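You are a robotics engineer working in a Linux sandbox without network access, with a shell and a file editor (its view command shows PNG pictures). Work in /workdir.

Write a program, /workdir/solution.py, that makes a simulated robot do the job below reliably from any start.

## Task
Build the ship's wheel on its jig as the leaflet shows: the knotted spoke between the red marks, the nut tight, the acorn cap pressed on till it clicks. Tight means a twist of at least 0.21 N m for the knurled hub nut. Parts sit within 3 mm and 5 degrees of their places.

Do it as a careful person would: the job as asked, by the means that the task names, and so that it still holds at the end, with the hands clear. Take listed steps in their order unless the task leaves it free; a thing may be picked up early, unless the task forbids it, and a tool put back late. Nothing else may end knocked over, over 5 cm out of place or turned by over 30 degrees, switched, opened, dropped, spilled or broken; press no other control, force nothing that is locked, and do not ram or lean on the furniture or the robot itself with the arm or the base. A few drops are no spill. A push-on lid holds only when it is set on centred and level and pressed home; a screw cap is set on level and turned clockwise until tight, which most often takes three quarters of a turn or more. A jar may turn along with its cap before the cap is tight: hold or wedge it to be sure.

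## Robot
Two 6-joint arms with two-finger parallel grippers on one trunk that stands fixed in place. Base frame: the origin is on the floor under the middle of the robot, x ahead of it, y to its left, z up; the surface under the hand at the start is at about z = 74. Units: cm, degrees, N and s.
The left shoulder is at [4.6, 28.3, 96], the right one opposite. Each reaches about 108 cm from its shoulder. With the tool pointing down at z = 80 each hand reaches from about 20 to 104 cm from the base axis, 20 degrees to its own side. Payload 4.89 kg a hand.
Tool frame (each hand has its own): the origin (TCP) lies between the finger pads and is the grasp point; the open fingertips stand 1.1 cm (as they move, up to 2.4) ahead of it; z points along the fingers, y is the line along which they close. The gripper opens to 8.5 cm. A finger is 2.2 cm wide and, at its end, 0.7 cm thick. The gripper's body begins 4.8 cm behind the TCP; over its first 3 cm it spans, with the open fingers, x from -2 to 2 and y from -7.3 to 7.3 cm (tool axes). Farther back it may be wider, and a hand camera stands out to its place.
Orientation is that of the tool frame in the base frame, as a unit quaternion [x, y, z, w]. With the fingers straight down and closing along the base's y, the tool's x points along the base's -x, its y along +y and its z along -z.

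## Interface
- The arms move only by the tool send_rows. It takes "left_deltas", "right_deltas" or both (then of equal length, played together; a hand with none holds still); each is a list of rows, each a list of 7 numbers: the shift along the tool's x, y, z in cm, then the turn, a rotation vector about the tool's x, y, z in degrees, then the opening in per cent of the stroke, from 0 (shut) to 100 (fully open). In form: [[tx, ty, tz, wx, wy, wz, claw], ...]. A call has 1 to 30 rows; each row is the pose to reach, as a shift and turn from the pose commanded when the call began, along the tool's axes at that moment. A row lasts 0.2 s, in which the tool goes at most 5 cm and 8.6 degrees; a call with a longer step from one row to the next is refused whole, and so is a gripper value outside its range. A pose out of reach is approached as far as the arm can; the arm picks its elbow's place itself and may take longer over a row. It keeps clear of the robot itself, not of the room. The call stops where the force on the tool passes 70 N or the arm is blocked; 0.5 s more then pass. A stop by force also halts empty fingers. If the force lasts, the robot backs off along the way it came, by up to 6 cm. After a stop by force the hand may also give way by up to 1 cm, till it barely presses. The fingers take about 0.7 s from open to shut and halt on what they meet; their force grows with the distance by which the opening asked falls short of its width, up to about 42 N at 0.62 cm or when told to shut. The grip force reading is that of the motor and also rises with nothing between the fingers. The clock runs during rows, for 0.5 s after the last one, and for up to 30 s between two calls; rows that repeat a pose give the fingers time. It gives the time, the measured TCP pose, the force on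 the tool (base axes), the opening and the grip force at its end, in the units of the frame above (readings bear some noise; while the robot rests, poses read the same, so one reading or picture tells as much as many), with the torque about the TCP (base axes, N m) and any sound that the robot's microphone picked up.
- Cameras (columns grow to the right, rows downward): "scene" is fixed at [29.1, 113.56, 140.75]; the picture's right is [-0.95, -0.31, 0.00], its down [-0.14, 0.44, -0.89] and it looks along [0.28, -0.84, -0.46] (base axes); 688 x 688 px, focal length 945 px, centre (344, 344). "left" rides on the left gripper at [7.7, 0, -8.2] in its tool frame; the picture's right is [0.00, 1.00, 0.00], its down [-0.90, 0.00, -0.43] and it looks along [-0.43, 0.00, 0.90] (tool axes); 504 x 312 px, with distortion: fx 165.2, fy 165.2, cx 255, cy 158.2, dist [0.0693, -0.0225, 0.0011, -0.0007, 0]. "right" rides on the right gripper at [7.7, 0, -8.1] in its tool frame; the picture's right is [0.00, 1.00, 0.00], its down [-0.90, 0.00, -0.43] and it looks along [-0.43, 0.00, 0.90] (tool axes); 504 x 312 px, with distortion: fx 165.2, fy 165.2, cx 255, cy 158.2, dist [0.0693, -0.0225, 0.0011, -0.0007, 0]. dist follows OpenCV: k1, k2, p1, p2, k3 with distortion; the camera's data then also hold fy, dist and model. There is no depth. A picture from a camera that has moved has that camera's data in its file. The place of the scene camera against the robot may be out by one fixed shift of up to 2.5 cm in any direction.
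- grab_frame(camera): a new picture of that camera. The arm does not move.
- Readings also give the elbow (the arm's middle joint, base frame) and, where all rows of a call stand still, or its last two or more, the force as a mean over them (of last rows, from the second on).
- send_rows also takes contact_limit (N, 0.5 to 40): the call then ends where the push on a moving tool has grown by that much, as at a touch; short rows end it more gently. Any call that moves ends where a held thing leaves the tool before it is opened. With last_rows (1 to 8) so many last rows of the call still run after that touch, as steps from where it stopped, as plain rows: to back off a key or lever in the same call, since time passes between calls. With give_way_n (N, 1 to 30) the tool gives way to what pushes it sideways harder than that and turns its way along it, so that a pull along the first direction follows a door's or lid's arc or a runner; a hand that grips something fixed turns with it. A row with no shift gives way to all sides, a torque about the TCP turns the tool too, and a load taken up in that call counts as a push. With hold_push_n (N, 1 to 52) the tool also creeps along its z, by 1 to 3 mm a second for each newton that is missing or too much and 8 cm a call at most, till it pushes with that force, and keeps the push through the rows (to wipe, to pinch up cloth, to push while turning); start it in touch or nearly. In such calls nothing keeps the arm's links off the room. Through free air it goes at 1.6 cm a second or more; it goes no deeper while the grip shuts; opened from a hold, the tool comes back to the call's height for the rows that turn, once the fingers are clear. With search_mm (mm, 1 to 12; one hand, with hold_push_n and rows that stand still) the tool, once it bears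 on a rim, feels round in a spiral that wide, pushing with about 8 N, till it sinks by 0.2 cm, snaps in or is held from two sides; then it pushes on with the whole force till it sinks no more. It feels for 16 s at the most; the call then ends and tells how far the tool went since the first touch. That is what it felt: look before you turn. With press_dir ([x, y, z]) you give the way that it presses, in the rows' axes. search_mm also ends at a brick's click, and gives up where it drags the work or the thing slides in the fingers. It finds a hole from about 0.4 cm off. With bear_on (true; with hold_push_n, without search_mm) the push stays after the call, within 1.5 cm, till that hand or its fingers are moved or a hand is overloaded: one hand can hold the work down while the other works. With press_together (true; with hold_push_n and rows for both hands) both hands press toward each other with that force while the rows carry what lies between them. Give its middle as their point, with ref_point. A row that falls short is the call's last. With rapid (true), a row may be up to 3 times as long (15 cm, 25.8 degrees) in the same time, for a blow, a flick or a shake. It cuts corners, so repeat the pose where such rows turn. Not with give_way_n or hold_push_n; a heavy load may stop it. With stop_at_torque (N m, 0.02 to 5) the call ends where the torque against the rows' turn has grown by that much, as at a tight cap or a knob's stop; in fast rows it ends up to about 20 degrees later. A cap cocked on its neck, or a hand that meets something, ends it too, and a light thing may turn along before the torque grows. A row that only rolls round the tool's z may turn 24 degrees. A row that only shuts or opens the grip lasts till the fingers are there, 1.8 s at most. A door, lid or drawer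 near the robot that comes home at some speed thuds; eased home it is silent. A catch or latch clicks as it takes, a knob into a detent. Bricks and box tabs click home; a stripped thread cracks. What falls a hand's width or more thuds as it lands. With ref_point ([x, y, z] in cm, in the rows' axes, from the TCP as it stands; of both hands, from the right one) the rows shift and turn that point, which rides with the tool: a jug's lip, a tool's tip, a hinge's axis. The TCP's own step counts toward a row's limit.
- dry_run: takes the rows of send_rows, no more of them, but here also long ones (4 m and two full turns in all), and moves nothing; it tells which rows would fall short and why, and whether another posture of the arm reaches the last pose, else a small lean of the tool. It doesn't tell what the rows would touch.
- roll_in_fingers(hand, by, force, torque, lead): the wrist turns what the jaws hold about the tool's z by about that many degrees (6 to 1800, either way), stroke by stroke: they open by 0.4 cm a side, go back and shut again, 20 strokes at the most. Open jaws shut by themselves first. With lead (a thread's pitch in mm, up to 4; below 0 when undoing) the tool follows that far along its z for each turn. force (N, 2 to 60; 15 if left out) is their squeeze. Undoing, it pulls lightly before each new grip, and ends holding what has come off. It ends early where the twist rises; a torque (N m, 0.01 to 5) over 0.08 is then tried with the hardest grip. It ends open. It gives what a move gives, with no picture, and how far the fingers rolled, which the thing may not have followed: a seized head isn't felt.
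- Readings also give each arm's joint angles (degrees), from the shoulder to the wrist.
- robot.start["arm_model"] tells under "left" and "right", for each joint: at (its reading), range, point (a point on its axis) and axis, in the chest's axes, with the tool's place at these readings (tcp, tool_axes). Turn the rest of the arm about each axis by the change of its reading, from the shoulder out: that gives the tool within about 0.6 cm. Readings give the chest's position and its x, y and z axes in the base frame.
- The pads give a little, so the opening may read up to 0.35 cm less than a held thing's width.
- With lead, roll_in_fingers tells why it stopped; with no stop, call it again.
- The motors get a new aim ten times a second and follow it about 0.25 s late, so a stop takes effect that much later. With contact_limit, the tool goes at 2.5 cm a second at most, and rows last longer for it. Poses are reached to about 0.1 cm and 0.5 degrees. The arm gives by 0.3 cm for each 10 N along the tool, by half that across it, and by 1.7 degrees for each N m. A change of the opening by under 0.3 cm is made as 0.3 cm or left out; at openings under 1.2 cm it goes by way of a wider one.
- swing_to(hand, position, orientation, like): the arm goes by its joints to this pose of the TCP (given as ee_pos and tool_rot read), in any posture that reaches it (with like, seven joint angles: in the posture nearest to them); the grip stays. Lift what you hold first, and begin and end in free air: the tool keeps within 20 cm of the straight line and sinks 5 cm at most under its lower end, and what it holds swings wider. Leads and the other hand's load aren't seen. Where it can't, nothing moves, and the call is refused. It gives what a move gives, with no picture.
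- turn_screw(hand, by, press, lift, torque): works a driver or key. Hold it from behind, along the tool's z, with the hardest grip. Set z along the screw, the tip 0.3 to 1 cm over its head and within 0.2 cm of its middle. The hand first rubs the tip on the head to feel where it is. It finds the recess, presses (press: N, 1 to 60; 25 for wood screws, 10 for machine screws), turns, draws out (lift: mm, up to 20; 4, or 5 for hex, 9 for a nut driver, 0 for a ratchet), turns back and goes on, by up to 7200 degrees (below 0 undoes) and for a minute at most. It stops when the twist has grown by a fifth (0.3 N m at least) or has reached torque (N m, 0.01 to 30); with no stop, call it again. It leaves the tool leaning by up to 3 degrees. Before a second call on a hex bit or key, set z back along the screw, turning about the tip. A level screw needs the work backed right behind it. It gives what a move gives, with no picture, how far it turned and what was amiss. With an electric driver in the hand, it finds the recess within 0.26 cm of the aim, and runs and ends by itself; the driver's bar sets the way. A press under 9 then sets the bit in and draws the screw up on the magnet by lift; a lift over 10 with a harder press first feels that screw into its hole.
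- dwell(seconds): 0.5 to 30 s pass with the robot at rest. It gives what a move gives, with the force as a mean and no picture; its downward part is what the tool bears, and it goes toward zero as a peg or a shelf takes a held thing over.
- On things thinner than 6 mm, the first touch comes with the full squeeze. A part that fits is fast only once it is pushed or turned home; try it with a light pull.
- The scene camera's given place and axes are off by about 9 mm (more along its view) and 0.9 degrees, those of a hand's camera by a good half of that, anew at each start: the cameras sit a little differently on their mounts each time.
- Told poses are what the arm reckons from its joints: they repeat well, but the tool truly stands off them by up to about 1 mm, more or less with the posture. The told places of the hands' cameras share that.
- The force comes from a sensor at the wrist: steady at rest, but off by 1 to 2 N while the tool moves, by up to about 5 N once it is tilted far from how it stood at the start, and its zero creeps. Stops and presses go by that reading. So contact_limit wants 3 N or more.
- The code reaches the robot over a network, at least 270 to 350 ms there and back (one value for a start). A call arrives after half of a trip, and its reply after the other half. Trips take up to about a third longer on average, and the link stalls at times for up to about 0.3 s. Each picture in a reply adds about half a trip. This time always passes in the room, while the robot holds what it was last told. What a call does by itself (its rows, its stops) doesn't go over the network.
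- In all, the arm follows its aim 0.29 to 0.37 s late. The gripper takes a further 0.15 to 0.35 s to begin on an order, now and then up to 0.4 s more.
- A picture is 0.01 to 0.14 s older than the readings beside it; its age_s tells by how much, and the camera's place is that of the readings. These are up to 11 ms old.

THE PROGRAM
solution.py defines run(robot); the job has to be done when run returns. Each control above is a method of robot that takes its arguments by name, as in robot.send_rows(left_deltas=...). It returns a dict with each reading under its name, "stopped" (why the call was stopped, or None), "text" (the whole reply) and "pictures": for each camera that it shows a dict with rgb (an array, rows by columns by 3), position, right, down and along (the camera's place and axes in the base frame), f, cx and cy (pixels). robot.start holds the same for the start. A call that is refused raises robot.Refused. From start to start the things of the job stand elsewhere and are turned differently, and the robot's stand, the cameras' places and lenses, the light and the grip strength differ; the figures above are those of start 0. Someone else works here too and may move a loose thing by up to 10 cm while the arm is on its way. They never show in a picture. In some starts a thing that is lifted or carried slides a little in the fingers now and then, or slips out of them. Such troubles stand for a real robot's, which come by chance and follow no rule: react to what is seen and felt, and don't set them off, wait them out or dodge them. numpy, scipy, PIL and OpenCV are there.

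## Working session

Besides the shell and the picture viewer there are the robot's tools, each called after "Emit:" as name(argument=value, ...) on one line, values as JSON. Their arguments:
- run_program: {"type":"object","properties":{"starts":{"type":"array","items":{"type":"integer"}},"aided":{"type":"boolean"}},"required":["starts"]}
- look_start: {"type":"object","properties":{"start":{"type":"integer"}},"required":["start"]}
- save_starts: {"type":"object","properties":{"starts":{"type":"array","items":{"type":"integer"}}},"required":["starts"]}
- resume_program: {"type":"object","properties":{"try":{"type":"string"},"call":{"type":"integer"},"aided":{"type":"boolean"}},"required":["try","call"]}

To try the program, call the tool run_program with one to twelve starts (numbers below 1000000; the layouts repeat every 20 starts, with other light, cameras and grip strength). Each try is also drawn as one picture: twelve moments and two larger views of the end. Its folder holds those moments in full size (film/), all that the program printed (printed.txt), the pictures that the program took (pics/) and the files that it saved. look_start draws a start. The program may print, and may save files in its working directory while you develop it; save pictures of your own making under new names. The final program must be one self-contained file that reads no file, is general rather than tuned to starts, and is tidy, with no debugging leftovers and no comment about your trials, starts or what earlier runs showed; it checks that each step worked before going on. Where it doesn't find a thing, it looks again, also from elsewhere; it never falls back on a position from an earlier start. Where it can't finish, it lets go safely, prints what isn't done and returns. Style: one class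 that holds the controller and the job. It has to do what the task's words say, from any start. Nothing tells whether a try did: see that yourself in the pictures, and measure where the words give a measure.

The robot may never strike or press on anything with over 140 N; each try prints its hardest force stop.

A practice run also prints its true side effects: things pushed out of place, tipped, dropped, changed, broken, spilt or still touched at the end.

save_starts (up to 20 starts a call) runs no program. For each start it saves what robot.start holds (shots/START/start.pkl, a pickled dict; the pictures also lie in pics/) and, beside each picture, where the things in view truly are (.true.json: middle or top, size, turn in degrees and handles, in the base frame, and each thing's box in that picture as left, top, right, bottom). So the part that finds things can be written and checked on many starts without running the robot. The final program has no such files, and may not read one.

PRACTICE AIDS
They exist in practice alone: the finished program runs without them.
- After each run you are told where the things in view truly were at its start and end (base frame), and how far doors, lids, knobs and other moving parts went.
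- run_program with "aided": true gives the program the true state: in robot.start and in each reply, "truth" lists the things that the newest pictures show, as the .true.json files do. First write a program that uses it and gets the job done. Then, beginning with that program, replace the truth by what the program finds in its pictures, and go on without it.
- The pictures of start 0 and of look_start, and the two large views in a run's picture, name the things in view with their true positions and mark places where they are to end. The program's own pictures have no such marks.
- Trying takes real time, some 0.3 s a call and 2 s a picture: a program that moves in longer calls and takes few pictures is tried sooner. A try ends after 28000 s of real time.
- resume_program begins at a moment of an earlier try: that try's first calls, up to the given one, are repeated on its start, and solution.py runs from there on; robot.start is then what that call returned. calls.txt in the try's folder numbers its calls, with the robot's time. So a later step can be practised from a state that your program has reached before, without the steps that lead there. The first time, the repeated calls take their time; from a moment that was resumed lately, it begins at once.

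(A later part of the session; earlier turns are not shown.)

```bash
cd /workdir; sed -n 1,270p dev/p4_job.py
```

```text
# ---------------------------------------------------------------- the controller and the job

TILTS = (0, 8, -8, 15, -15, 22, -22, 30, -30, 38, -38)
ROLLS = (0, 5, -5, 10, -10, 15, -15)
NO_WAY = 99.0           # the cost of what can't be done
SETBACKS = 30           # so many failed moves end the job
# Places on the mat to look at, in the jig's frame.
LOOKOUTS = [(-3, 25), (8, 27), (-3, -25), (8, -27), (12, 16), (-11, 18), (-11, 33), (12, -16), (-11, -18), (-11, -33),
            (10, 37), (10, -37), (-17, 0), (17, 0)]


class Stuck(Exception):
    """The job can't go on."""


class WheelBuilder:
    def __init__(self, robot):
        self.robot = robot
        self.reading = robot.start
        self.arms = {hand: arm_links(robot.start, hand) for hand in HANDS}
        self.mount = {hand: inv(self.tool(hand)) @ told_pose(robot.start["pictures"][hand]) for hand in HANDS}
        self.correction = {hand: np.eye(4) for hand in HANDS}
        self.aim = {hand: self.tool(hand) for hand in HANDS}
        self.opening = {hand: STROKE for hand in HANDS}
        self.parked = set()
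        self.sounds = ""
        self.jig = None
        self.mat = np.zeros((0, 2))     # points known to be on the mat
        self.loose = []                 # parts that lie about
        self.built = []                 # parts on their seats
        self.held = None                # the part in the fingers; its pose is in the tool frame
        self.last_seen = None           # where the part that was handled last may be
        self.open_seats = [(step, name, seat) for step, (name, seats) in enumerate(STEPS) for seat in seats]

    # ------------------------------------------------------------ moving

    def tool(self, hand):
        pose = frame(self.reading[hand + "_ee_pos"])
        pose[:3, :3] = Rotation.from_quat(self.reading[hand + "_tool_rot"]).as_matrix()
        return pose

    def width(self, hand):
        return self.reading[hand + "_grip_width"]

    def note(self, reply):
        self.reading = reply
        self.sounds += f" {reply.get('heard') or ''}"
        if self.held:
            self.last_seen = carry(self.tool(self.held.hand), middle_of(self.held))
            if self.width(self.held.hand) < KINDS[self.held.name].grip_width - 0.9:
                self.held = None

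    def send(self, hand, poses, **options):
        """Plays these tool poses as rows and returns why they were stopped, if they were."""
        claw = float(np.clip(100 * self.opening[hand] / STROKE, 0, 100))
        most = 30 if options else 21
        for first in range(0, len(poses), most):
            batch = poses[first:first + most]
            rows = [[*map(float, to_twist(inv(self.aim[hand]) @ pose)), claw] for pose in batch]
            self.note(self.robot.send_rows(**{hand + "_deltas": rows}, **options))
            # The arm ends each call a little off its aim, mostly by chance, so only a share of that is believed.
            miss = to_twist(inv(batch[-1]) @ self.tool(hand))
            astray = self.reading["stopped"] or norm(miss[:3]) > 0.4 or norm(miss[3:]) > 2 or "search_mm" in options
            self.aim[hand] = batch[-1] @ from_twist(miss if astray else 0.3 * miss)
            if self.reading["stopped"]:
                break
        return self.reading["stopped"]

    def move(self, hand, *goals, step=3.5, **options):
        poses = [self.aim[hand]]
        for goal in goals:
            poses += way_between(self.arms[hand], poses[-1], goal, step)
        return self.send(hand, poses[1:], **options)

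    def set_fingers(self, hand, opening):
        self.opening[hand] = opening
        self.send(hand, [self.aim[hand]])

    def obstacles(self, but=None):
        jig = carry(self.jig, JIG_POINTS)
        return np.vstack([jig] + [points_of(part) for part in self.built + self.loose if part is not but])

    def travel(self, hand, goal):
        """Takes a hand and what it holds to a goal, over whatever stands in the way."""
        self.park(HANDS[hand == "left"])
        self.parked.discard(hand)
        arm, start = self.arms[hand], self.aim[hand]
        way = [pulled_in(arm, pose) for pose in way_between(arm, start, goal, 2.0 if self.held else 4.0)]
        if self.jig is not None:
            load = hand_points(max(self.width(hand), self.opening[hand]))
            load = np.vstack([load, points_of(self.held)]) if self.held else load
            top = height_map(self.obstacles(), 1.2)
            swept = [(pose, carry(pose, load)) for pose in way_between(arm, start, goal, 0.8)]
            heights = [pose[2, 3] + lack for pose, points in swept for lack in [(top(points) + 1.2 - points[:, 2]).max()]
                       if lack > 0.5]
            if heights:
                way = [pulled_in(arm, raised(pose, max(max(heights) - pose[2, 3], 0))) for pose in [start] + way]
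                if way[0][2, 3] > start[2, 3] + 0.1 and self.move(hand, way[0]):
                    return False
                way = way[1:] + ([way[-1], way[-1], goal] if way[-1][2, 3] > goal[2, 3] + 0.1 else [])
        return not self.move(hand, *way, step=4.2)

    def park(self, hand):
        if hand not in self.parked:
            self.parked.add(hand)
            side = self.arms[hand].base + (46, 0, 8)
            here = self.tool(hand)
            self.move(hand, pulled_in(self.arms[hand], raised(here, max(TABLE + 20 - here[2, 3], 0))), frame(side) @ DOWN)

    # ------------------------------------------------------------ looking

    def look(self, hand):
        picture = self.robot.grab_frame(camera=hand)["pictures"][hand]
        return make_view(picture, self.correction[hand], self.mount[hand], self.width(hand))

    def viewpoint(self, hand, spot, yaw, tilt, distance):
        """The tool pose that has a spot in the clear upper part of its picture."""
        tool = frame(yaw=yaw, pitch=-tilt) @ DOWN
        sight = carry(tool, self.mount[hand][:3, :3] @ (0, -0.15, 0.99))
        return frame(spot - distance * sight - carry(tool, self.mount[hand][:3, 3])) @ tool

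    def look_at(self, spot, distance, yaw=0):
        """A view of a spot from the hand on its side."""
        hand = min(HANDS, key=lambda hand: norm(self.arms[hand].base - spot) + 8 * (hand in self.parked))
        poses = [self.viewpoint(hand, spot, yaw, tilt, distance) for tilt in (-10, 0, 10, 20, 30)]
        pose = next((pose for pose in poses if can_reach(self.arms[hand], pose)), poses[-1])
        self.opening[hand] = STROKE
        self.travel(hand, pulled_in(self.arms[hand], pose))
        return self.look(hand)

    def locate_jig(self):
        near = np.array([75, 0, TABLE + TRAY + JIG_HEIGHT]) if self.jig is None else self.jig[:3, 3]
        for offset in ((0, 0, 0), (-10, 0, 0), (0, 15, 0), (0, -15, 0), (10, 0, 0), (-10, 25, 0), (-10, -25, 0)):
            jig = find_jig(self.look_at(near + offset, 36), self.assembly(), near, 36)
            if jig is not None:
                return self.place_jig(jig)
        raise Stuck("the jig isn't to be seen")

    def place_jig(self, jig):
        for part in self.built:
            part.pose = jig @ inv(self.jig) @ part.pose
        self.jig = jig

    def calibrate(self, hand):
        """Finds how the camera really sits on the hand, from views of the jig that differ in turn and tilt."""
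        arm, centre = self.arms[hand], self.jig[:3, 3]
        bearing = posture(arm, frame(centre) @ DOWN)[2]
        views = [(yaw, self.viewpoint(hand, centre, bearing + yaw, tilt, 23))
                 for yaw, tilt in product(range(-120, 121, 30), (-30, -15, 0, 15, 30))]
        views = [(yaw, pose) for yaw, pose in views if can_reach(arm, pose) and pose[2, 3] > centre[2] + STUD_TOP + 3]
        chosen = sorted(views, key=lambda view: abs(view[0]))[:1]
        while views and len(chosen) < 6:
            chosen.append(max(views, key=lambda view: min(
                norm(view[1][:3, :3] - other[:3, :3]) + 2 * norm(view[1][:3, 2] - other[:3, 2]) for _, other in chosen)))
        sightings = []
        for _, pose in sorted(chosen, key=lambda view: view[0]):
            self.travel(hand, pose)
            view = self.look(hand)
            spans = (span(1.5, 0.3), span(1.5, 0.3), span(1.2, 0.6), [0], [0], [0])
            found = search(view, JIG, self.jig, self.jig, (1, 1, 1, 1, 1, 1), spans)
            if found.match > 0.45:
                sightings.append((view, found.pose))
        if len(sightings) < 4:
            return False
        correction, jig, error = hand_eye(sightings)
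        if error < 0.5:
            self.correction[hand], self.jig = correction, jig
        return error < 0.5

    def assembly(self):
        """The jig with all that is seated on it, in the jig's frame."""
        return joined([JIG] + [moved(KINDS[part.name].shape, inv(self.jig) @ part.pose) for part in self.built])

    def sight_jig(self, view, blockers=()):
        """The jig as this very view has it, which is free of the arm's and the camera's errors."""
        return fit(view, self.assembly(), self.jig, self.jig, (0.2, 0.2, 0.1, 0.15, 0.15, 0.3), blockers)

    def lacking(self, name):
        return sum(entry[1] == name for entry in self.open_seats) > sum(part.name == name for part in self.loose)

    def survey(self, name):
        """Looks over the mat, from one place after another, till all parts of a kind are found."""
        spots = list(carry(self.jig, [(x, y, 0) for x, y in LOOKOUTS]))
        if self.last_seen is not None:
            last = np.r_[self.last_seen[:2], self.jig[2, 3]]
            spots = [last] + sorted(spots, key=lambda spot: norm(spot - last))
        for spot in spots:
            if self.lacking(name):
                self.take_stock(self.look_at(spot, 25))

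    def take_stock(self, view):
        """Brings the list of loose parts up to date with what a view shows."""
        assembly = [moved_solids(self.assembly().solids, self.jig)]
        for part in self.loose:
            found = fit_lying(view, part.name, part.pose, 0.3, assembly + solids_of(without(self.loose, part)))
            if found.count > 0.6 * part.count and found.match < 0.35:
                self.loose = without(self.loose, part)
        for part in recognise(view, self.jig, {name for _, name, _ in self.open_seats}, assembly):
            rivals = [other for other in self.loose if overlap(part, other)]
            if all(part.match * part.count > other.match * other.count for other in rivals):
                self.loose = without(self.loose, *rivals) + [part]
                self.mat = np.vstack([self.mat, points_of(part)[::4, :2]])

    # ------------------------------------------------------------ planning

    def pick_ups(self, part, others):
        """The ways to take a part where it lies, each with its cost."""
        kind, ways = KINDS[part.name], []
        others = others[norm(others - middle_of(part), axis=1) < 16]
        for hand, turn, tilt in product(HANDS, kind.grip_turns, TILTS):
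            for roll in ROLLS:
                hold = grip(part.name, turn, tilt, roll)
                tool = part.pose @ hold.before
                if can_reach(self.arms[hand], tool, raised(tool, 3)):
                    room = hand_room(tool, hold.opening, others) if len(others) else 1.0
                    if room > -0.3:
                        cost = abs(tilt) / 10 + abs(roll) / 3 + 12 * max(0.5 - room, 0)
                        cost += norm(self.arms[hand].base - tool[:3, 3]) / 50 + abs(posture(self.arms[hand], tool)[1]) / 300
                        ways.append(SimpleNamespace(hand=hand, hold=hold, cost=cost))
                    break
        return ways

    def put_downs(self, name, target, others, upright=False):
        """The ways to hold a part on a target pose, each with its cost."""
        kind, ways = KINDS[name], []
        others = others[norm(others - carry(target, kind.middle), axis=1) < 16]
        beside = others[norm(others[:, :2] - target[:2, 3], axis=1) > 1] if kind.is_round else others
        for hand, turn, tilt in product(HANDS, kind.grip_turns, TILTS[:1] if upright else TILTS):
            hold = grip(name, turn, tilt)
            tool = target @ hold.after
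            if can_reach(self.arms[hand], tool, raised(tool, kind.hover)):
                if not len(beside) or hand_room(tool, hold.opening, beside) > 0:
                    cost = abs(posture(self.arms[hand], tool)[1]) / 300 + 1.5 * (turn == 180 and not kind.is_round)
                    ways.append(SimpleNamespace(hand=hand, hold=hold, cost=cost))
        return ways

    @staticmethod
    def best_pair(name, pick_ups, put_downs):
        """The cheapest grip that serves both to take a part and to put it down."""
        pairs = [SimpleNamespace(cost=up.cost + down.cost, hand=up.hand, hold=up.hold, spin=down.hold.turn - up.hold.turn)
                 for up, down in product(pick_ups, put_downs) if up.hand == down.hand and up.hold.tilt == down.hold.tilt
                 and (KINDS[name].is_round or up.hold.turn == down.hold.turn)]
        return min(pairs, key=lambda pair: pair.cost, default=SimpleNamespace(cost=NO_WAY))

    def free_places(self, name, others):
        """Poses in which a part could lie on the mat, clear of everything else."""
        kind, floor = KINDS[name], self.jig[2, 3] - JIG_HEIGHT
        mat = Delaunay(np.vstack([self.mat, carry(self.jig, JIG_POINTS)[:, :2]]))
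        taken, places = cKDTree(others[:, :2]), []
        for x, y, yaw in product(span(18, 3), span(39, 3), [0] if kind.is_round else range(0, 360, 45)):
            pose = lying_pose(name, carry(self.jig, (x, y, 0)), yaw, floor)
            points = carry(pose, kind.points[::3])[:, :2]
            if np.hypot(x, y) > JIG_RADIUS and taken.query(points)[0].min() > 1.5 and mat.find_simplex(points).min() >= 0:
                places.append(pose)
        return places

    def relay(self, part, pick_ups, put_downs):
        """The best move to a place on the mat from which the part can be taken to one of its seats."""
        others = self.obstacles(but=part)
        places = self.free_places(part.name, others)
        best = SimpleNamespace(cost=NO_WAY)
        for place in places[::1 + len(places) // 60]:
            first = self.best_pair(part.name, pick_ups, self.put_downs(part.name, place, others))
            if first.cost < best.cost:
                there = SimpleNamespace(name=part.name, pose=place)
                first.cost += self.best_pair(part.name, self.pick_ups(there, others), put_downs).cost
                if first.cost < best.cost:
                    best, best.target = first, place @ frame(yaw=first.spin)
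```

```bash
cd /workdir; sed -n 271,530p dev/p4_job.py; cat dev/efull.py dev/devwrap.py dev/dv.py dev/build.py dev/harvest.py dev/summ.sh dev/t11.py
```

```text
        return best

    def plan(self):
        """The next move: a part, how to hold it, and its seat or a place on the mat from which that can be reached."""
        step, name, _ = self.open_seats[0]
        parts = [part for part in self.loose if part.name == name]
        seats = [entry for entry in self.open_seats if entry[1] == name]
        if not parts:
            raise Stuck(f"no {name} is to be seen")
        ups = [self.pick_ups(part, self.obstacles(but=part)) for part in parts]
        downs = [self.put_downs(name, self.jig @ seat, self.obstacles(), name in ("nut", "cap")) for _, _, seat in seats]
        moves = [[self.best_pair(name, up, down) for down in downs] for up in ups]
        costs = np.array([[min(move.cost, 12) + 5 * (not up) - 30 * (entry[0] == step) for move, entry in zip(row, seats)]
                          for row, up in zip(moves, ups)])
        matched = [(i, j) for i, j in zip(*linear_sum_assignment(costs)) if seats[j][0] == step]
        for i, j in sorted(matched, key=lambda pair: costs[pair]):
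            move = moves[i][j]
            if move.cost < NO_WAY:
                move.entry, move.target = seats[j], self.jig @ seats[j][2] @ frame(yaw=move.spin)
            else:
                move = self.relay(parts[i], ups[i], downs[j])
                move.entry = None
            if move.cost < NO_WAY:
                move.part = parts[i]
                return move
        raise Stuck(f"no {name} can be brought to its seat")

    # ------------------------------------------------------------ handling parts

    def pick(self, hand, part, hold):
        """Takes a part and lifts it free. False if it isn't where it was last seen, or doesn't come along."""
        kind = KINDS[part.name]
        self.opening[hand] = hold.opening
        arrived = self.travel(hand, part.pose @ hold.before @ frame((0, 0, -3.5)))
        self.loose, self.last_seen = without(self.loose, part), middle_of(part)
        blockers = [moved_solids(self.assembly().solids, self.jig)] + solids_of(self.loose)
        found = fit_lying(self.look(hand), part.name, part.pose, blockers=blockers)
        if not arrived or found.match < 0.5:
            return False
        goal = found.pose @ hold.before
        self.move(hand, goal @ frame((0, 0, -kind.height - 0.3)))
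        self.move(hand, goal, step=0.4, contact_limit=8)
        if self.tool(hand)[2, 3] < goal[2, 3] + 0.7:
            self.set_fingers(hand, 0)
        if self.opening[hand] or abs(self.width(hand) - kind.grip_width + 0.05) > 0.45:
            self.release(hand)
            return False
        self.held = SimpleNamespace(name=part.name, hand=hand, pose=inv(self.tool(hand)) @ goal @ inv(hold.after))
        aside = self.way_out(new_part(part.name, found))
        here = self.aim[hand]
        way = [raised(here, 0.9), frame(aside) @ raised(here, 0.9)] if aside.any() else []
        self.move(hand, *way, pulled_in(self.arms[hand], frame(aside) @ raised(here, 3)), step=0.7)
        return self.held is not None

    def way_out(self, part):
        """The least level shift that takes a part out from under the handles of the wheel."""
        over = [points_of(other) for other in self.built]
        beside = [points_of(other) for other in self.loose]
        own = points_of(part)[:, :2]
        if not over or norm(middle_of(part)[:2] - self.jig[:2, 3]) < JIG_RADIUS:
            return np.zeros(3)
        over, beside = (cKDTree(np.vstack(points)[:, :2]) for points in (over, over + beside))
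        shifts = [np.zeros(3)] + [polar(r, a) for r in (0.7, 1.4, 2.1, 2.8) for a in range(0, 360, 30)]
        outward = middle_of(part) - self.jig[:3, 3]
        shifts = [shift for shift in shifts if shift @ outward >= 0]
        return max(shifts, key=lambda shift: min(over.query(own + shift[:2])[0].min(), 0.8)
                   + min(beside.query(own + shift[:2])[0].min(), 0.5) - 0.05 * norm(shift))

    def sight_held(self, view):
        """Measures how the part sits in the fingers, in which it may have slid or swung."""
        kind = KINDS[self.held.name]
        pivot = view.tool @ frame((0, 0, FINGER_TIP - 0.8))
        spans = (span(0.9, 0.15), [0], span(0.6, 0.2), [0], span(12, 3), [0])
        found = search(view, kind.shape, view.tool @ self.held.pose, pivot, (0.3, 0.1, 0.15, 0.7, 3, 0.7), spans)
        if found.match > 0.4:
            self.held.pose = inv(view.tool) @ found.pose
        return found

    def line_up(self, hand, target):
        """Brings the held part right over its target and returns the tool's pose for seating it, or None."""
        kind = KINDS[self.held.name]
        in_jig = inv(self.jig) @ target
        self.travel(hand, raised(target @ inv(self.held.pose), kind.hover))
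        for _ in range(3):
            if not self.held:
                return None
            view = self.look(hand)
            if self.sight_held(view).match <= 0.4:
                return None
            jig = self.sight_jig(view, [moved_solids(kind.shape.solids, view.tool @ self.held.pose)])
            goal = jig.pose @ in_jig @ inv(self.held.pose)
            if jig.match < 0.35 or not can_reach(self.arms[hand], goal, spare=0.3):
                return None
            error = to_twist(inv(view.tool) @ raised(goal, kind.hover))
            self.move(hand, raised(goal, kind.hover))
            if norm(error[:3]) < 0.3 and norm(error[3:]) < 1.5:
                break
        return goal if self.held else None

    def lower(self, hand, goal):
        """Lowers the held part, feeling for its way if it catches, and tells whether it got down to the goal."""
        self.move(hand, raised(goal, -0.5), step=0.16, contact_limit=9)
        if self.held and self.tool(hand)[2, 3] > goal[2, 3] + 0.3:
            down = [float(x) for x in -self.aim[hand][2, :3]]
            self.send(hand, [self.aim[hand]] * 5, hold_push_n=10, search_mm=2.5, press_dir=down)
        return self.tool(hand)[2, 3] < goal[2, 3] + 0.3

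    def release(self, hand):
        self.held = None
        self.set_fingers(hand, self.opening[hand] or self.width(hand) + 1.0)
        self.move(hand, pulled_in(self.arms[hand], self.aim[hand] @ frame((0, 0, -3.5))), step=1.0)

    def lay_down(self, hand, place):
        """Lays the held part on the mat."""
        name = self.held.name
        self.travel(hand, raised(place @ inv(self.held.pose), 2.5))
        if self.held:
            self.sight_held(self.look(hand))
            self.move(hand, raised(place @ inv(self.held.pose), -0.6), step=0.25, contact_limit=6)
            self.release(hand)
            found = fit_lying(self.look(hand), name, place, blockers=solids_of(self.loose))
            if found.match > 0.5:
                self.loose.append(new_part(name, found))

    def set_aside(self):
        """Lays the held part on the nearest free place, or else down where it is."""
        hand, name = self.held.hand, self.held.name
        here, others = self.tool(hand) @ self.held.pose, self.obstacles()
        places = self.free_places(name, others)
        if KINDS[name].is_round:
            places = [place @ frame(yaw=heading(here)) for place in places]
        places.sort(key=lambda place: norm(carry(place, KINDS[name].middle) - self.last_seen)
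                    + abs(wrap(heading(place) - heading(here))) / 15)
        for place in places:
            tool = place @ inv(self.held.pose)
            if can_reach(self.arms[hand], tool, raised(tool, 3)) and hand_room(tool, self.width(hand) + 1, others) > 0.3:
                return self.lay_down(hand, place)
        self.move(hand, raised(self.aim[hand], self.jig[2, 3] - JIG_HEIGHT - here[2, 3]), step=0.25, contact_limit=6)
        return self.release(hand)

    def seat(self, hand, target):
        """Lowers the held part into its seat, makes it fast, lets go, and checks that it sits there."""
        name = self.held.name
        for _ in range(3):
            goal = self.line_up(hand, target)
            if goal is None:
                return False
            self.sounds = ""
            down = self.lower(hand, raised(goal, THREAD if name == "nut" else 0))
            if down or not self.held:
                break
            self.move(hand, raised(goal, KINDS[name].hover), step=1.0)
        else:
            return False
        if name == "nut" and down:
            self.tighten(hand, goal)
        self.release(hand)
        if name == "cap" and down:
            self.press_home(hand, target)
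        return self.sits(self.look(hand), name, target)

    def tighten(self, hand, goal):
        """Runs the nut down its thread till it bears on the plate with the twist asked for."""
        self.held = None
        for _ in range(4):
            self.note(self.robot.roll_in_fingers(hand=hand, by=900, lead=PITCH_MM, torque=NUT_TORQUE))
            self.aim[hand], self.opening[hand] = self.tool(hand), self.width(hand)
            if "torque" in (self.reading["stopped"] or "") and self.tool(hand)[2, 3] < goal[2, 3] + 0.35:
                return
        raise Stuck("the nut doesn't come tight")

    def press_home(self, hand, target):
        """Presses on the cap's dome with shut fingertips, harder each time, till it snaps on."""
        if "snap" in self.sounds:
            return
        top = frame(carry(target, (0, 0, KINDS["cap"].height + FINGER_TIP)), heading(self.aim[hand])) @ DOWN
        self.set_fingers(hand, 0)
        self.move(hand, raised(top, 1))
        self.move(hand, raised(top, -0.5), step=0.16, contact_limit=5)
        for force in (20, 35, 50):
            if "snap" not in self.sounds:
                self.send(hand, [self.aim[hand]] * 12, hold_push_n=force)
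        self.move(hand, raised(self.aim[hand], 4), step=1.0)
        self.aim[hand] = self.tool(hand)
        self.set_fingers(hand, 4.0)
        if "snap" not in self.sounds:
            raise Stuck("the cap doesn't click on")

    def sits(self, view, name, target):
        """Whether a part is seen in its seat, neither shifted nor standing proud; if so it counts as built."""
        kind = KINDS[name]
        jig = self.sight_jig(view, [moved_solids(kind.shape.solids, target)]).pose
        expected = jig @ inv(self.jig) @ target
        pivot, blockers = expected @ frame(kind.middle), [moved_solids(self.assembly().solids, jig)]
        spin = 1e-3 if kind.is_round else 2
        level = fit(view, kind.shape, expected, pivot, (0.3, 0.3, 0.02, 0.2, 0.2, spin), blockers)
        free = fit(view, kind.shape, expected, pivot, (0.3, 0.3, 0.3, 2, 2, spin), blockers)
        shifts = [carry(found.pose, kind.points) - carry(expected, kind.points) for found in (level, free)]
        print("   sits", level.match, free.match, norm(shifts[0], axis=1).max(), shifts[1][:, 2].min(), shifts[1][:, 2].max())
        proud = shifts[1][:, 2].max() > 0.3 and free.match > level.match + 0.1
        if level.match < 0.35 or norm(shifts[0], axis=1).max() > 0.28 or proud:
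            return False
        level.pose = self.jig @ inv(jig) @ level.pose
        self.built.append(new_part(name, level))
        return True

    # ------------------------------------------------------------ the job

    def prepare(self):
        self.locate_jig()
        for hand in sorted(HANDS, key=lambda hand: hand in self.parked):
            self.opening[hand] = STROKE
            if not self.calibrate(hand):
                self.locate_jig()
                if not self.calibrate(hand):
                    raise Stuck(f"the {hand} camera doesn't show the jig clearly")
        for x, y in sorted(LOOKOUTS[:4], key=lambda spot: spot[1] * (1 if "left" in self.parked else -1)):
            self.take_stock(self.look_at(carry(self.jig, (x, y, 0)), 25))

    def next_move(self):
        """Brings one part to its seat or nearer to it. False after a setback."""
        self.survey(self.open_seats[0][1])
        move = self.plan()
        if not self.pick(move.hand, move.part, move.hold):
            return False
        if move.entry is None:
            self.lay_down(move.hand, move.target)
        elif self.seat(move.hand, move.target):
            self.open_seats, self.last_seen = without(self.open_seats, move.entry), None
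            return True
        else:
            if self.held:
                self.set_aside()
            if self.sight_jig(self.look_at(self.jig[:3, 3], 30)).match < 0.4:
                self.locate_jig()
        return False

    def build(self):
        try:
            self.prepare()
            setbacks = 0
            while self.open_seats:
                setbacks += not self.next_move()
                if setbacks > SETBACKS:
                    raise Stuck("too many moves went wrong")
            print("The wheel is built: the nut is tight and the cap has clicked on.")
        except (Stuck, self.robot.Refused) as trouble:
            print(f"Stopped: {trouble}. Not done: {', '.join(name for _, name, _ in self.open_seats)}.")
            if self.held:
                self.set_aside()
        for hand in HANDS:
            self.park(hand)


def run(robot):
    WheelBuilder(robot).build()
_nm=WheelBuilder.next_move
def _next(self):
    save_state(self); r=_nm(self); print('MOVE', r, 'real', round(time.time()-_t0)); return r
WheelBuilder.next_move=_next
_ts=WheelBuilder.take_stock
def _take(self, view):
    _ts(self, view); print('STOCK', {n: sum(p.name==n for p in self.loose) for n in KINDS})
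WheelBuilder.take_stock=_take
_t0=time.time()
def run(robot):
    make(robot).build()


# ================= DEV ONLY =================
import pickle, os, sys, time, traceback
np.set_printoptions(precision=2, suppress=True, linewidth=200)
class Rec:
    """Recording proxy."""
    def __init__(s, robot, n=0):
        s.r, s.start, s.Refused, s.n = robot, robot.start, robot.Refused, n
        s.f = open('calls.pkl', 'wb'); s.dump('start', {}, robot.start)
    def dump(s, name, kw, o):
        o = {k: v for k, v in o.items()}
        pickle.dump((name, kw, o), s.f); s.f.flush()
    def __getattr__(s, name):
        def call(**kw):
            o = getattr(s.r, name)(**kw); s.n += 1; s.dump(name, kw, o)
            if name != 'grab_frame' and name != 'dry_run':
                h = kw.get('hand') or ('left' if 'left_deltas' in kw else 'right')
                rows = kw.get(h + '_deltas', [])
                extra = [l for l in o['text'].split('\n') if not l.startswith(("stopped", 'left_', 'right_', 'chest', 'clock', 'left joints allow', 'right joints allow'))]
                print(f"  #{s.n} {name[:9]} {h[0]} n={len(rows)}", {k: v for k, v in kw.items() if 'deltas' not in k and k != 'hand'} or '', o[h + '_ee_pos'], 'F', o[h + '_ft_force'], 'M', o[h + '_moment'], 'w', o[h + '_grip_width'], o[h + '_finger_force'], 'q7', o[h + '_joint angles'][6], 't', o['clock'], (o["stopped"] or "")[:70], extra or '')
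            else: print(f"  #{s.n} {name}")
            return o
        return call
def short(x):
    if isinstance(x, np.ndarray) and x.shape == (4, 4): return f"[{x[0,3]:.2f} {x[1,3]:.2f} {x[2,3]:.2f} y{heading(x):.1f} l{min(lean(x),180-lean(x)):.1f}]"
    if isinstance(x, SimpleNamespace):
        if hasattr(x, 'rgb'): return 'view'
        return '{' + ' '.join(f"{k}={short(v)}" for k, v in vars(x).items() if k not in ('before', 'after')) + '}'
    if isinstance(x, (float, np.floating)): return f"{x:.2f}"
    if isinstance(x, (list, tuple)): return '(' + ', '.join(short(v) for v in x) + ')' if len(x) < 22 else '(...)'
    if isinstance(x, np.ndarray) and x.size > 12: return 'array'
    return str(x)
def traced(f, name):
    def g(*a, **k):
        t = time.time(); r = f(*a, **k)
        print(f"{name}({', '.join(short(v) for v in a if isinstance(v, str))}) -> {short(r)}" + (f" {time.time()-t:.0f}s" if time.time() - t > 2 else ''))
        return r
    return g
for _n in TRACE:
    if hasattr(WheelBuilder, _n): setattr(WheelBuilder, _n, traced(getattr(WheelBuilder, _n), _n))
    elif _n in globals(): globals()[_n] = traced(globals()[_n], _n)
def save_state(b):
    pickle.dump({k: v for k, v in vars(b).items() if k != 'robot'}, open(f'state_{b.robot.n}.pkl', 'wb')); print('STATE', b.robot.n, 'open', len(b.open_seats))
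def make(robot, resume=None):
    if resume is None: return WheelBuilder(Rec(robot))
    b = WheelBuilder.__new__(WheelBuilder); vars(b).update(pickle.load(open(f'/workdir/runs/{resume[0]}/state_{resume[1]}.pkl', 'rb')))
    b.robot = Rec(robot, resume[1]); return b
import pickle,time,sys,os,glob
for _f in sorted(glob.glob('/workdir/dev/p[0-9]_*.py')):
    exec(compile(open(_f).read(),_f,'exec'))
def overlay(view,items,sc=3):
    im=cv2.resize(np.clip(view.rgb*1.2,0,255).astype(np.uint8),None,fx=sc,fy=sc,interpolation=cv2.INTER_CUBIC)
    for body,pose,col,*bl in items:
        e=visible_edges(view,body,pose,bl[0] if bl else ())
        for a in project(view,carry(pose,e[:,:3])): cv2.circle(im,tuple(((a+.5)*sc-.5).round().astype(int).tolist()),1,col,-1)
    return im[:,:,::-1]
def tool(last,h):
    T=np.eye(4); T[:3,:3]=Rotation.from_quat(last[h+'_tool_rot']).as_matrix(); T[:3,3]=last[h+'_ee_pos']; return T
def grid(ims,out='/workdir/tmp/m.png',cols=2):
    H=max(i.shape[0] for i in ims); W=max(i.shape[1] for i in ims)
    ims=[np.pad(i,((0,H-i.shape[0]),(0,W-i.shape[1]),(0,0))) for i in ims]
    while len(ims)%cols: ims.append(0*ims[0])
    cv2.imwrite(out,np.vstack([np.hstack(ims[i:i+cols]) for i in range(0,len(ims),cols)]))
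np.set_printoptions(precision=2, suppress=True, linewidth=200)
def rundir(r): return glob.glob(f'/workdir/runs/{r:03d}_*')[0] if isinstance(r,int) else r
def calls(r):
    f=open(rundir(r)+'/calls.pkl','rb'); out=[]
    try:
        while True: out.append(pickle.load(f))
    except (EOFError,pickle.UnpicklingError): pass
    return out
def state(r,n):
    b=WheelBuilder.__new__(WheelBuilder); vars(b).update(pickle.load(open(rundir(r)+f'/state_{n}.pkl','rb'))); return b
def view_at(C,b,i):
    h=C[i][1]['camera']; j=i
    while h+'_grip_width' not in C[j][2]: j-=1
    return make_view(C[i][2]['pictures'][h],b.correction[h],b.mount[h],C[j][2][h+'_grip_width'])
def rundir(r):
    if isinstance(r,int): return sorted(glob.glob(f'/workdir/runs/{r:03d}_*'))[0]
    return r if r.startswith('/') else glob.glob(f'/workdir/runs/{r}')[0]
def calls(r,upto=None):
    f=open(rundir(r)+'/calls.pkl','rb'); out=[]
    try:
        while upto is None or len(out)<=upto: out.append(pickle.load(f))
    except (EOFError,pickle.UnpicklingError): pass
    return out
def crop(v,label='',box=(60,280,110,400),sc=2,items=()):
    im=overlay(v,items,sc).copy()[box[0]*sc:box[1]*sc,box[2]*sc:box[3]*sc].copy()
    cv2.putText(im,str(label),(5,20),0,0.7,(0,255,0),2); return im
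def dataset(what,pattern='*'):
    for f in sorted(glob.glob(f'/workdir/data/{pattern}.pkl')):
        for rec in pickle.load(open(f,'rb')):
            if rec['what']==what:
                v=rec['view']; v.rgb=rgb=v.rgb.astype(np.float32)
                v.channels=np.dstack([rgb.mean(2),1.6*(rgb[...,0]-rgb[...,1]),rgb[...,1]-rgb[...,2]]).astype(np.float32)
                yield SimpleNamespace(**rec)
import sys,glob
src=''.join(open(f).read() for f in sorted(glob.glob('/workdir/dev/p[0-9]_*.py')))
if len(sys.argv)>1:
    src+="\nTRACE='plan pick sight_held sight_jig line_up lower sits seat way_out hand_eye recognise find_jig'.split()+%r\n"%sys.argv[2:]+open('/workdir/dev/devwrap.py').read()+open(sys.argv[1]).read()
open('/workdir/solution.py','w').write(src); compile(src,'solution.py','exec')
"""Replays a run with its own solution.py and keeps the views that each measuring method got."""
import sys,pickle,os,glob,io,contextlib,copy
import numpy as np
class Done(BaseException): pass
def harvest(R,limit=600):
    d=glob.glob('/workdir/runs/'+R)[0]
    src=open(d+'/solution.py').read().split('# ================= DEV ONLY')[0]
    G={'__name__':'sol'}; exec(compile(src,'sol','exec'),G)
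    f=open(d+'/calls.pkl','rb'); start=pickle.load(f)[2]
    class Robot:
        class Refused(Exception): pass
        n=0; last=None
        def __getattr__(s,name):
            def call(**kw):
                try: nm,k,o=pickle.load(f)
                except Exception: raise Done
                s.n+=1; s.last=o
                if nm!=name or s.n>limit: print('diverged' if nm!=name else 'limit',s.n,file=sys.stderr); raise Done
                return o
            return call
    r=Robot(); r.start=start; out=[]; W=G['WheelBuilder']
    def slim(v):
        v=copy.copy(v); v.rgb=v.rgb.astype(np.float16); v.channels=None; return v
    def hook(m):
        g=getattr(W,m)
        def h(self,view,*a):
            rec=dict(run=R,what=m,n=r.n,view=slim(view),args=copy.deepcopy(a),truth=r.last.get('truth',[]),jig=self.jig.copy(),held=copy.deepcopy(self.held),built=copy.deepcopy(self.built),loose=copy.deepcopy(self.loose),open=[e[1] for e in self.open_seats])
            res=g(self,view,*a); rec['result']=copy.deepcopy(res); out.append(rec); return res
        setattr(W,m,h)
    for m in ('sight_held','sits','take_stock'): hook(m)
    try:
        with contextlib.redirect_stdout(io.StringIO()): W(r).build()
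    except Done: pass
    os.makedirs('/workdir/data',exist_ok=True); pickle.dump(out,open(f'/workdir/data/{R}.pkl','wb')); print(R,len(out),r.n)
for R in sys.argv[1:]: harvest(R)
#!/bin/bash
# compact per-move summary
grep -vE "^  #|^STOCK|^recognise|^way_out|^sight_jig|^STATE|^hand_eye" $1/printed.txt | sed -E 's/hold=\{opening=[0-9.]+ //; s/part=\{name=//; s/match=/m/g; s/count=/n/g; s/entry=.*target=/->/; s/pose=//g; s/ +/ /g; s/([0-9]\.[0-9]{2})[0-9]+/\1/g' | awk '/^plan/{printf "\n"} {printf "%s | ", $0}' | sed -E 's/plan\(\) -> //; s/ -> /:/g; s/\((left|right)\)//g; s/sight_held\(\)/held/g' | cut -c1-${2:-420}; echo
from dv import *
def truth_of(r):
    k=KINDS[r.held.name]; mid=carry(r.view.tool@r.held.pose,k.middle)
    ts=[t for t in r.truth if norm(np.subtract(t['centre'],mid))<2.5]
    return min(ts,key=lambda t:norm(np.subtract(t['centre'],mid))) if ts else None
if __name__=='__main__':
  last=None
  for r in dataset('sight_held'):
    k=KINDS[r.held.name]
    if k.is_round: continue
    t=truth_of(r)
    if t is None: continue
    T=r.view.tool; prior=T@r.held.pose
    loc=lambda P:(carry(P,k.middle)-t['centre'])@T[:3,:3]
    pivot=T@frame((0,0,FINGER_TIP-0.8))
    res=[]
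    for z in (0,0.4,0.8,1.2,1.6):
        P=T@frame((0,0,z))@r.held.pose
        f=search(r.view,k.shape,P,pivot@frame((0,0,z)),(0.5,0.1,0.3,0.7,4,0.7),(span(0.9,0.15),[0],span(0.2,0.2),[0],span(12,3),[0]),tries=2)
        res.append(f)
    best=max(res,key=lambda f:f.match)
    print(r.run[-4:],r.n,r.held.name[:3],'prior',loc(prior)[[0,2]],f'l{lean(prior):.0f}','old',loc(r.result.pose)[[0,2]],f'l{lean(r.result.pose):.0f} m{r.result.match:.2f}','new',loc(best.pose)[[0,2]],f'l{lean(best.pose):.0f} m{best.match:.2f}','true l',t['tilt'],[round(f.match,2) for f in res])
```

View /workdir/start0/pics/000_scene.png

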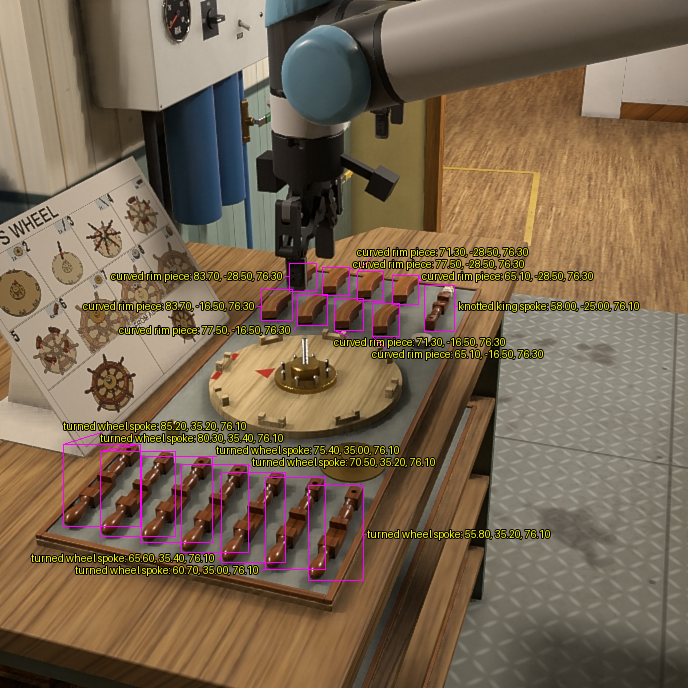

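```bash
cd /workdir; bash dev/summ.sh runs/015_start1014 330; ls runs/015_start1014 | head -50; ls pics | head -30
```

```text
find_jig():[85.52 -10.75 76.80 y0.2 l0.9] | calibrate:True 23s | calibrate:True 23s | 
{cost=13.40 hand=left turn=180 tilt=-38 roll=-15} spin=0 ->[85.53 -10.06 77.40 y0.1 l0.1] king spoke [73.04 -30.09 75.18 y-90.0 l0.1] m0.57 n146}} | pick:True 19s | held:{[85.72 -9.85 79.99 y-0.2 l1.5] m0.21 n102} | line_up:None 16s | seat:False 16s | held:{[87.75 12.09 77.83 y-45.1 l0.3] m0.23 n100} | lay_down:None 27s | set_as
{cost=8.23 hand=left turn=180 tilt=-38 roll=0} spin=0 ->[85.53 -10.06 77.40 y0.1 l0.1] king spoke [88.19 12.44 75.19 y-50.3 l0.1] m0.86 n129}} | pick:True 19s | held:{[85.42 -9.86 79.96 y-1.2 l1.2] m0.52 n71} | held:{[85.85 -9.87 80.16 y-0.3 l1.4] m0.55 n71} | line_up:[93.98 -9.96 80.20 y-178.2 l40.3] 22s | lower:True 36s |  sit
{cost=2.33 hand=right turn=0 tilt=0 roll=0} spin=0 ->[85.53 -10.06 77.40 y-89.9 l0.1] spoke [70.96 10.29 75.19 y90.1 l0.0] m0.80 n145}} | pick:True 24s | held:{[85.39 -10.24 79.53 y-89.6 l0.3] m0.59 n109} | held:{[85.55 -10.14 79.72 y-90.1 l0.3] m0.57 n109} | line_up:[85.56 -19.54 80.15 y-89.8 l0.4] 16s | lower:True 8s |  sits 0
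{cost=2.57 hand=left turn=0 tilt=0 roll=0} spin=0 ->[85.53 -10.06 77.40 y-179.9 l0.1] spoke [87.76 9.23 75.20 y101.2 l0.1] m0.87 n147}} | pick:True 16s | held:{[85.71 -9.97 79.99 y-179.6 l0.3] m0.81 n101} | line_up:[76.19 -9.95 79.88 y-179.8 l0.7] 14s | lower:False 34s | held:{[85.87 -9.93 81.31 y-179.5 l8.0] m0.72 n105} | held:
{cost=2.63 hand=left turn=0 tilt=0 roll=0} spin=0 ->[85.53 -10.06 77.40 y135.1 l0.1] spoke [90.49 10.14 75.20 y90.1 l0.0] m0.92 n143}} | pick:True 19s | held:{[85.77 -10.21 79.95 y134.8 l0.3] m0.75 n107} | line_up:[79.03 -3.26 79.91 y135.1 l0.5] 8s | lower:True 42s |  sits 0.71 0.75 0.05 -0.05 0.26 | sits(spoke):True | seat:True
{cost=3.07 hand=right turn=0 tilt=8 roll=0} spin=0 ->[85.53 -10.06 77.40 y-44.9 l0.1] spoke [75.87 10.12 75.19 y90.2 l0.1] m0.81 n146}} | pick:True 23s | held:{[85.69 -10.05 79.92 y-44.8 l1.0] m0.53 n104} | line_up:[92.04 -16.52 79.95 y-44.9 l8.2] 14s | lower:True 10s |  sits 0.74 0.70 0.05 -0.07 -0.05 | sits(spoke):True | seat:
{cost=4.03 hand=left turn=0 tilt=-15 roll=0} spin=0 ->[85.53 -10.06 77.40 y90.1 l0.1] spoke [95.42 10.59 75.19 y90.1 l0.0] m0.92 n142}} | pick:True 21s | held:{[85.57 -10.10 79.84 y90.0 l0.2] m0.83 n104} | line_up:[85.63 -0.09 80.10 y90.3 l14.6] 8s | lower:True 25s |  sits 0.78 0.80 0.06 -0.05 0.05 | sits(spoke):True | seat:True
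{cost=6.16 hand=right turn=180 tilt=-22 roll=0} spin=0 ->[85.53 -10.06 77.40 y-134.9 l0.1] spoke [80.73 10.53 75.20 y90.1 l0.1] m0.91 n148}} | pick:True 22s | held:{[85.43 -10.03 79.90 y-134.5 l0.3] m0.61 n103} | line_up:[79.36 -16.20 80.24 y44.8 l22.2] 14s | lower:True 13s |  sits 0.84 0.83 0.02 -0.10 -0.03 | sits(spoke):True |
{cost=12.87 hand=left turn=0 tilt=-15 roll=-10} spin=0 target=[69.47 20.92 75.20 y-45.0 l0.0] entry=None spoke [100.24 10.41 75.19 y89.9 l0.0] m0.84 n143}} | pick:True 20s | held:{[69.79 21.13 77.60 y-46.8 l0.4] m0.56 n114} | lay_down:None 25s | MOVE False real 711 | 
{cost=5.67 hand=right turn=180 tilt=-15 roll=0} spin=0 ->[85.53 -10.06 77.40 y45.1 l0.1] spoke [69.63 21.13 75.20 y-45.2 l0.1] m0.89 n127}} | pick:True 18s | held:{[85.53 -10.19 79.84 y45.1 l0.1] m0.53 n115} | line_up:[92.08 -3.64 80.12 y-134.6 l14.9] 20s | lower:True 14s |  sits 0.60 0.60 0.02 -0.11 0.07 | sits(spoke):True | se
{cost=1.80 hand=right turn=270 tilt=0 roll=0} spin=0 ->[85.53 -10.06 77.40 y112.6 l0.1] rim piece [69.96 -43.54 75.19 y0.0 l0.1] m0.83 n104}} | pick:True 14s | held:{[85.59 -9.94 80.45 y112.6 l1.4] m0.49 n81} | line_up:[81.47 -0.24 79.99 y22.9 l1.2] 14s | lower:True 16s |  sits 0.57 0.58 0.06 -0.13 0.05 | sits(rim piece):True | 
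{cost=1.91 hand=right turn=90 tilt=0 roll=0} spin=0 ->[85.53 -10.06 77.40 y-67.4 l0.1] rim piece [69.92 -31.57 75.21 y-0.2 l0.0] m0.93 n106}} | pick:True 16s | held:{[85.47 -10.09 80.19 y-66.4 l0.6] m0.50 n87} | line_up:[89.45 -19.88 80.04 y21.9 l0.7] 8s | lower:True 12s |  sits 0.70 0.70 0.04 -0.04 0.02 | sits(rim piece):True |
{cost=2.36 hand=right turn=90 tilt=0 roll=0} spin=0 ->[85.53 -10.06 77.40 y-157.4 l0.1] rim piece [82.28 -31.49 75.18 y-0.2 l0.1] m0.85 n108}} | pick:True 16s | held:{[85.45 -9.91 80.29 y-156.7 l1.1] m0.62 n86} | line_up:[75.84 -14.18 79.96 y-67.8 l0.9] 13s | lower:True 14s |  sits 0.73 0.79 0.08 -0.14 -0.02 | sits(rim piece):Tr
{cost=9.84 hand=right turn=90 tilt=0 roll=-5} spin=0 target=[63.21 16.91 75.20 y-0.0 l0.0] entry=None rim piece [88.51 -43.48 75.19 y-0.1 l0.1] m0.78 n106}} | pick:True 17s | held:{[63.24 16.68 77.81 y1.5 l0.5] m0.62 n84} | lay_down:None 29s | MOVE False real 966 | 
{cost=5.76 hand=left turn=270 tilt=38 roll=0} spin=0 ->[85.53 -10.06 77.40 y22.6 l0.1] rim piece [63.17 16.82 75.19 y-0.1 l0.0] m0.68 n102}} | pick:True 21s | held:{[85.57 -9.86 80.53 y21.4 l0.4] m0.61 n91} | line_up:[94.83 -4.66 79.95 y-65.9 l38.2] 11s | lower:True 31s |  sits 0.80 0.79 0.09 -0.03 0.03 | sits(rim piece):True | 
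{cost=2.07 hand=right turn=90 tilt=0 roll=0} spin=0 ->[85.53 -10.06 77.40 y-112.4 l0.1] rim piece [76.13 -31.63 75.20 y0.1 l0.1] m0.90 n105}} | pick:True 20s | held:{[85.40 -10.09 80.37 y-111.8 l2.1] m0.48 n86} | held:{[85.56 -10.21 80.28 y-111.3 l1.8] m0.55 n85} | held:{[85.52 -10.05 80.41 y-112.1 l0.3] m0.54 n85} | line_up:[81
{cost=2.09 hand=right turn=270 tilt=0 roll=0} spin=0 ->[85.53 -10.06 77.40 y157.6 l0.1] rim piece [76.16 -43.55 75.19 y0.1 l0.1] m0.93 n105}} | pick:True 14s | held:{[85.46 -10.23 80.39 y157.3 l0.3] m0.74 n85} | line_up:[75.78 -6.00 79.94 y67.7 l0.3] 14s | lower:True 12s |  sits 0.79 0.78 0.09 -0.06 -0.00 | sits(rim piece):True 
{cost=3.70 hand=right turn=270 tilt=15 roll=0} spin=0 ->[85.53 -10.06 77.40 y67.6 l0.1] rim piece [82.33 -43.55 75.18 y0.2 l0.1] m0.64 n105}} | pick:True 19s | held:{[85.44 -10.16 80.47 y67.4 l1.1] m0.64 n87} | line_up:[89.17 -0.09 80.07 y-22.4 l15.9] 15s | lower:True 14s |  sits 0.70 0.75 0.02 -0.04 0.06 | sits(rim piece):True 
{cost=5.59 hand=right turn=90 tilt=15 roll=-5} spin=0 ->[85.53 -10.06 77.40 y-22.4 l0.1] rim piece [88.45 -31.52 75.18 y-0.0 l0.1] m0.86 n118}} | pick:True 16s | held:{[85.57 -10.17 80.50 y-21.5 l0.3] m0.73 n86} | line_up:[95.03 -14.71 80.30 y66.9 l15.0] 9s | lower:True 15s |  sits 0.79 0.81 0.06 -0.07 -0.01 | sits(rim piece):Tr
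{cost=1.85 hand=right turn=60 tilt=0 roll=0} spin=-60 ->[85.53 -10.06 79.20 y-59.9 l0.1] hub plate [73.69 5.87 75.20 y0.0 l0.1] m0.83 n142}} | pick:True 17s | held:{[85.62 -10.09 84.10 y-59.7 l0.5] m0.52 n109} | line_up:[85.57 -10.02 82.01 y-0.0 l0.2] 10s | lower:True 25s |  sits 0.44 0.49 0.09 0.00 0.11 | sits(hub plate):True |
{cost=1.55 hand=right turn=30 tilt=0 roll=0} spin=-30 ->[85.53 -10.06 80.60 y-29.9 l0.1] nut [72.56 -26.01 75.19 y-0.0 l0.0] m0.57 n82}} | pick:True 14s | held:{[85.66 -9.97 83.94 y-29.9 l0.5] m0.85 n65} | line_up:[85.40 -10.03 83.24 y0.0 l0.6] 10s | lower:True 19s |  sits 0.51 0.51 0.02 -0.21 -0.18 | sits(nut):True | seat:True 
{cost=5.73 hand=left turn=0 tilt=22 roll=0} spin=330 target=[73.57 -31.09 75.20 y-30.0 l0.0] entry=None cap [97.98 6.62 75.20 y0.0 l0.0] m1.00 n39}} 5s | pick:True 22s | held:{[73.80 -30.99 77.63 y-30.1 l0.3] m0.89 n30} | lay_down:None 23s | MOVE False real 1972 | 
{cost=1.46 hand=right turn=30 tilt=0 roll=0} spin=-30 ->[85.53 -10.06 82.15 y-29.9 l0.1] cap [73.47 -30.98 75.19 y-30.0 l0.0] m0.95 n38}} | pick:True 20s | held:{[85.58 -10.00 84.15 y-30.0 l0.2] m0.49 n24} | line_up:[85.39 -10.03 84.76 y0.2 l0.3] 10s | lower:True 11s |  sits 0.84 0.86 0.05 -0.19 -0.18 | sits(cap):True | seat:Tru

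calls.pkl
calls.txt
film
film.png
pics
printed.txt
solution.py
state_103.pkl
state_129.pkl
state_144.pkl
state_161.pkl
state_176.pkl
state_192.pkl
state_205.pkl
state_221.pkl
state_237.pkl
state_251.pkl
state_267.pkl
state_282.pkl
state_299.pkl
state_319.pkl
state_334.pkl
state_350.pkl
state_364.pkl
state_380.pkl
state_39.pkl
state_429.pkl
state_444.pkl
state_64.pkl
state_84.pkl
```

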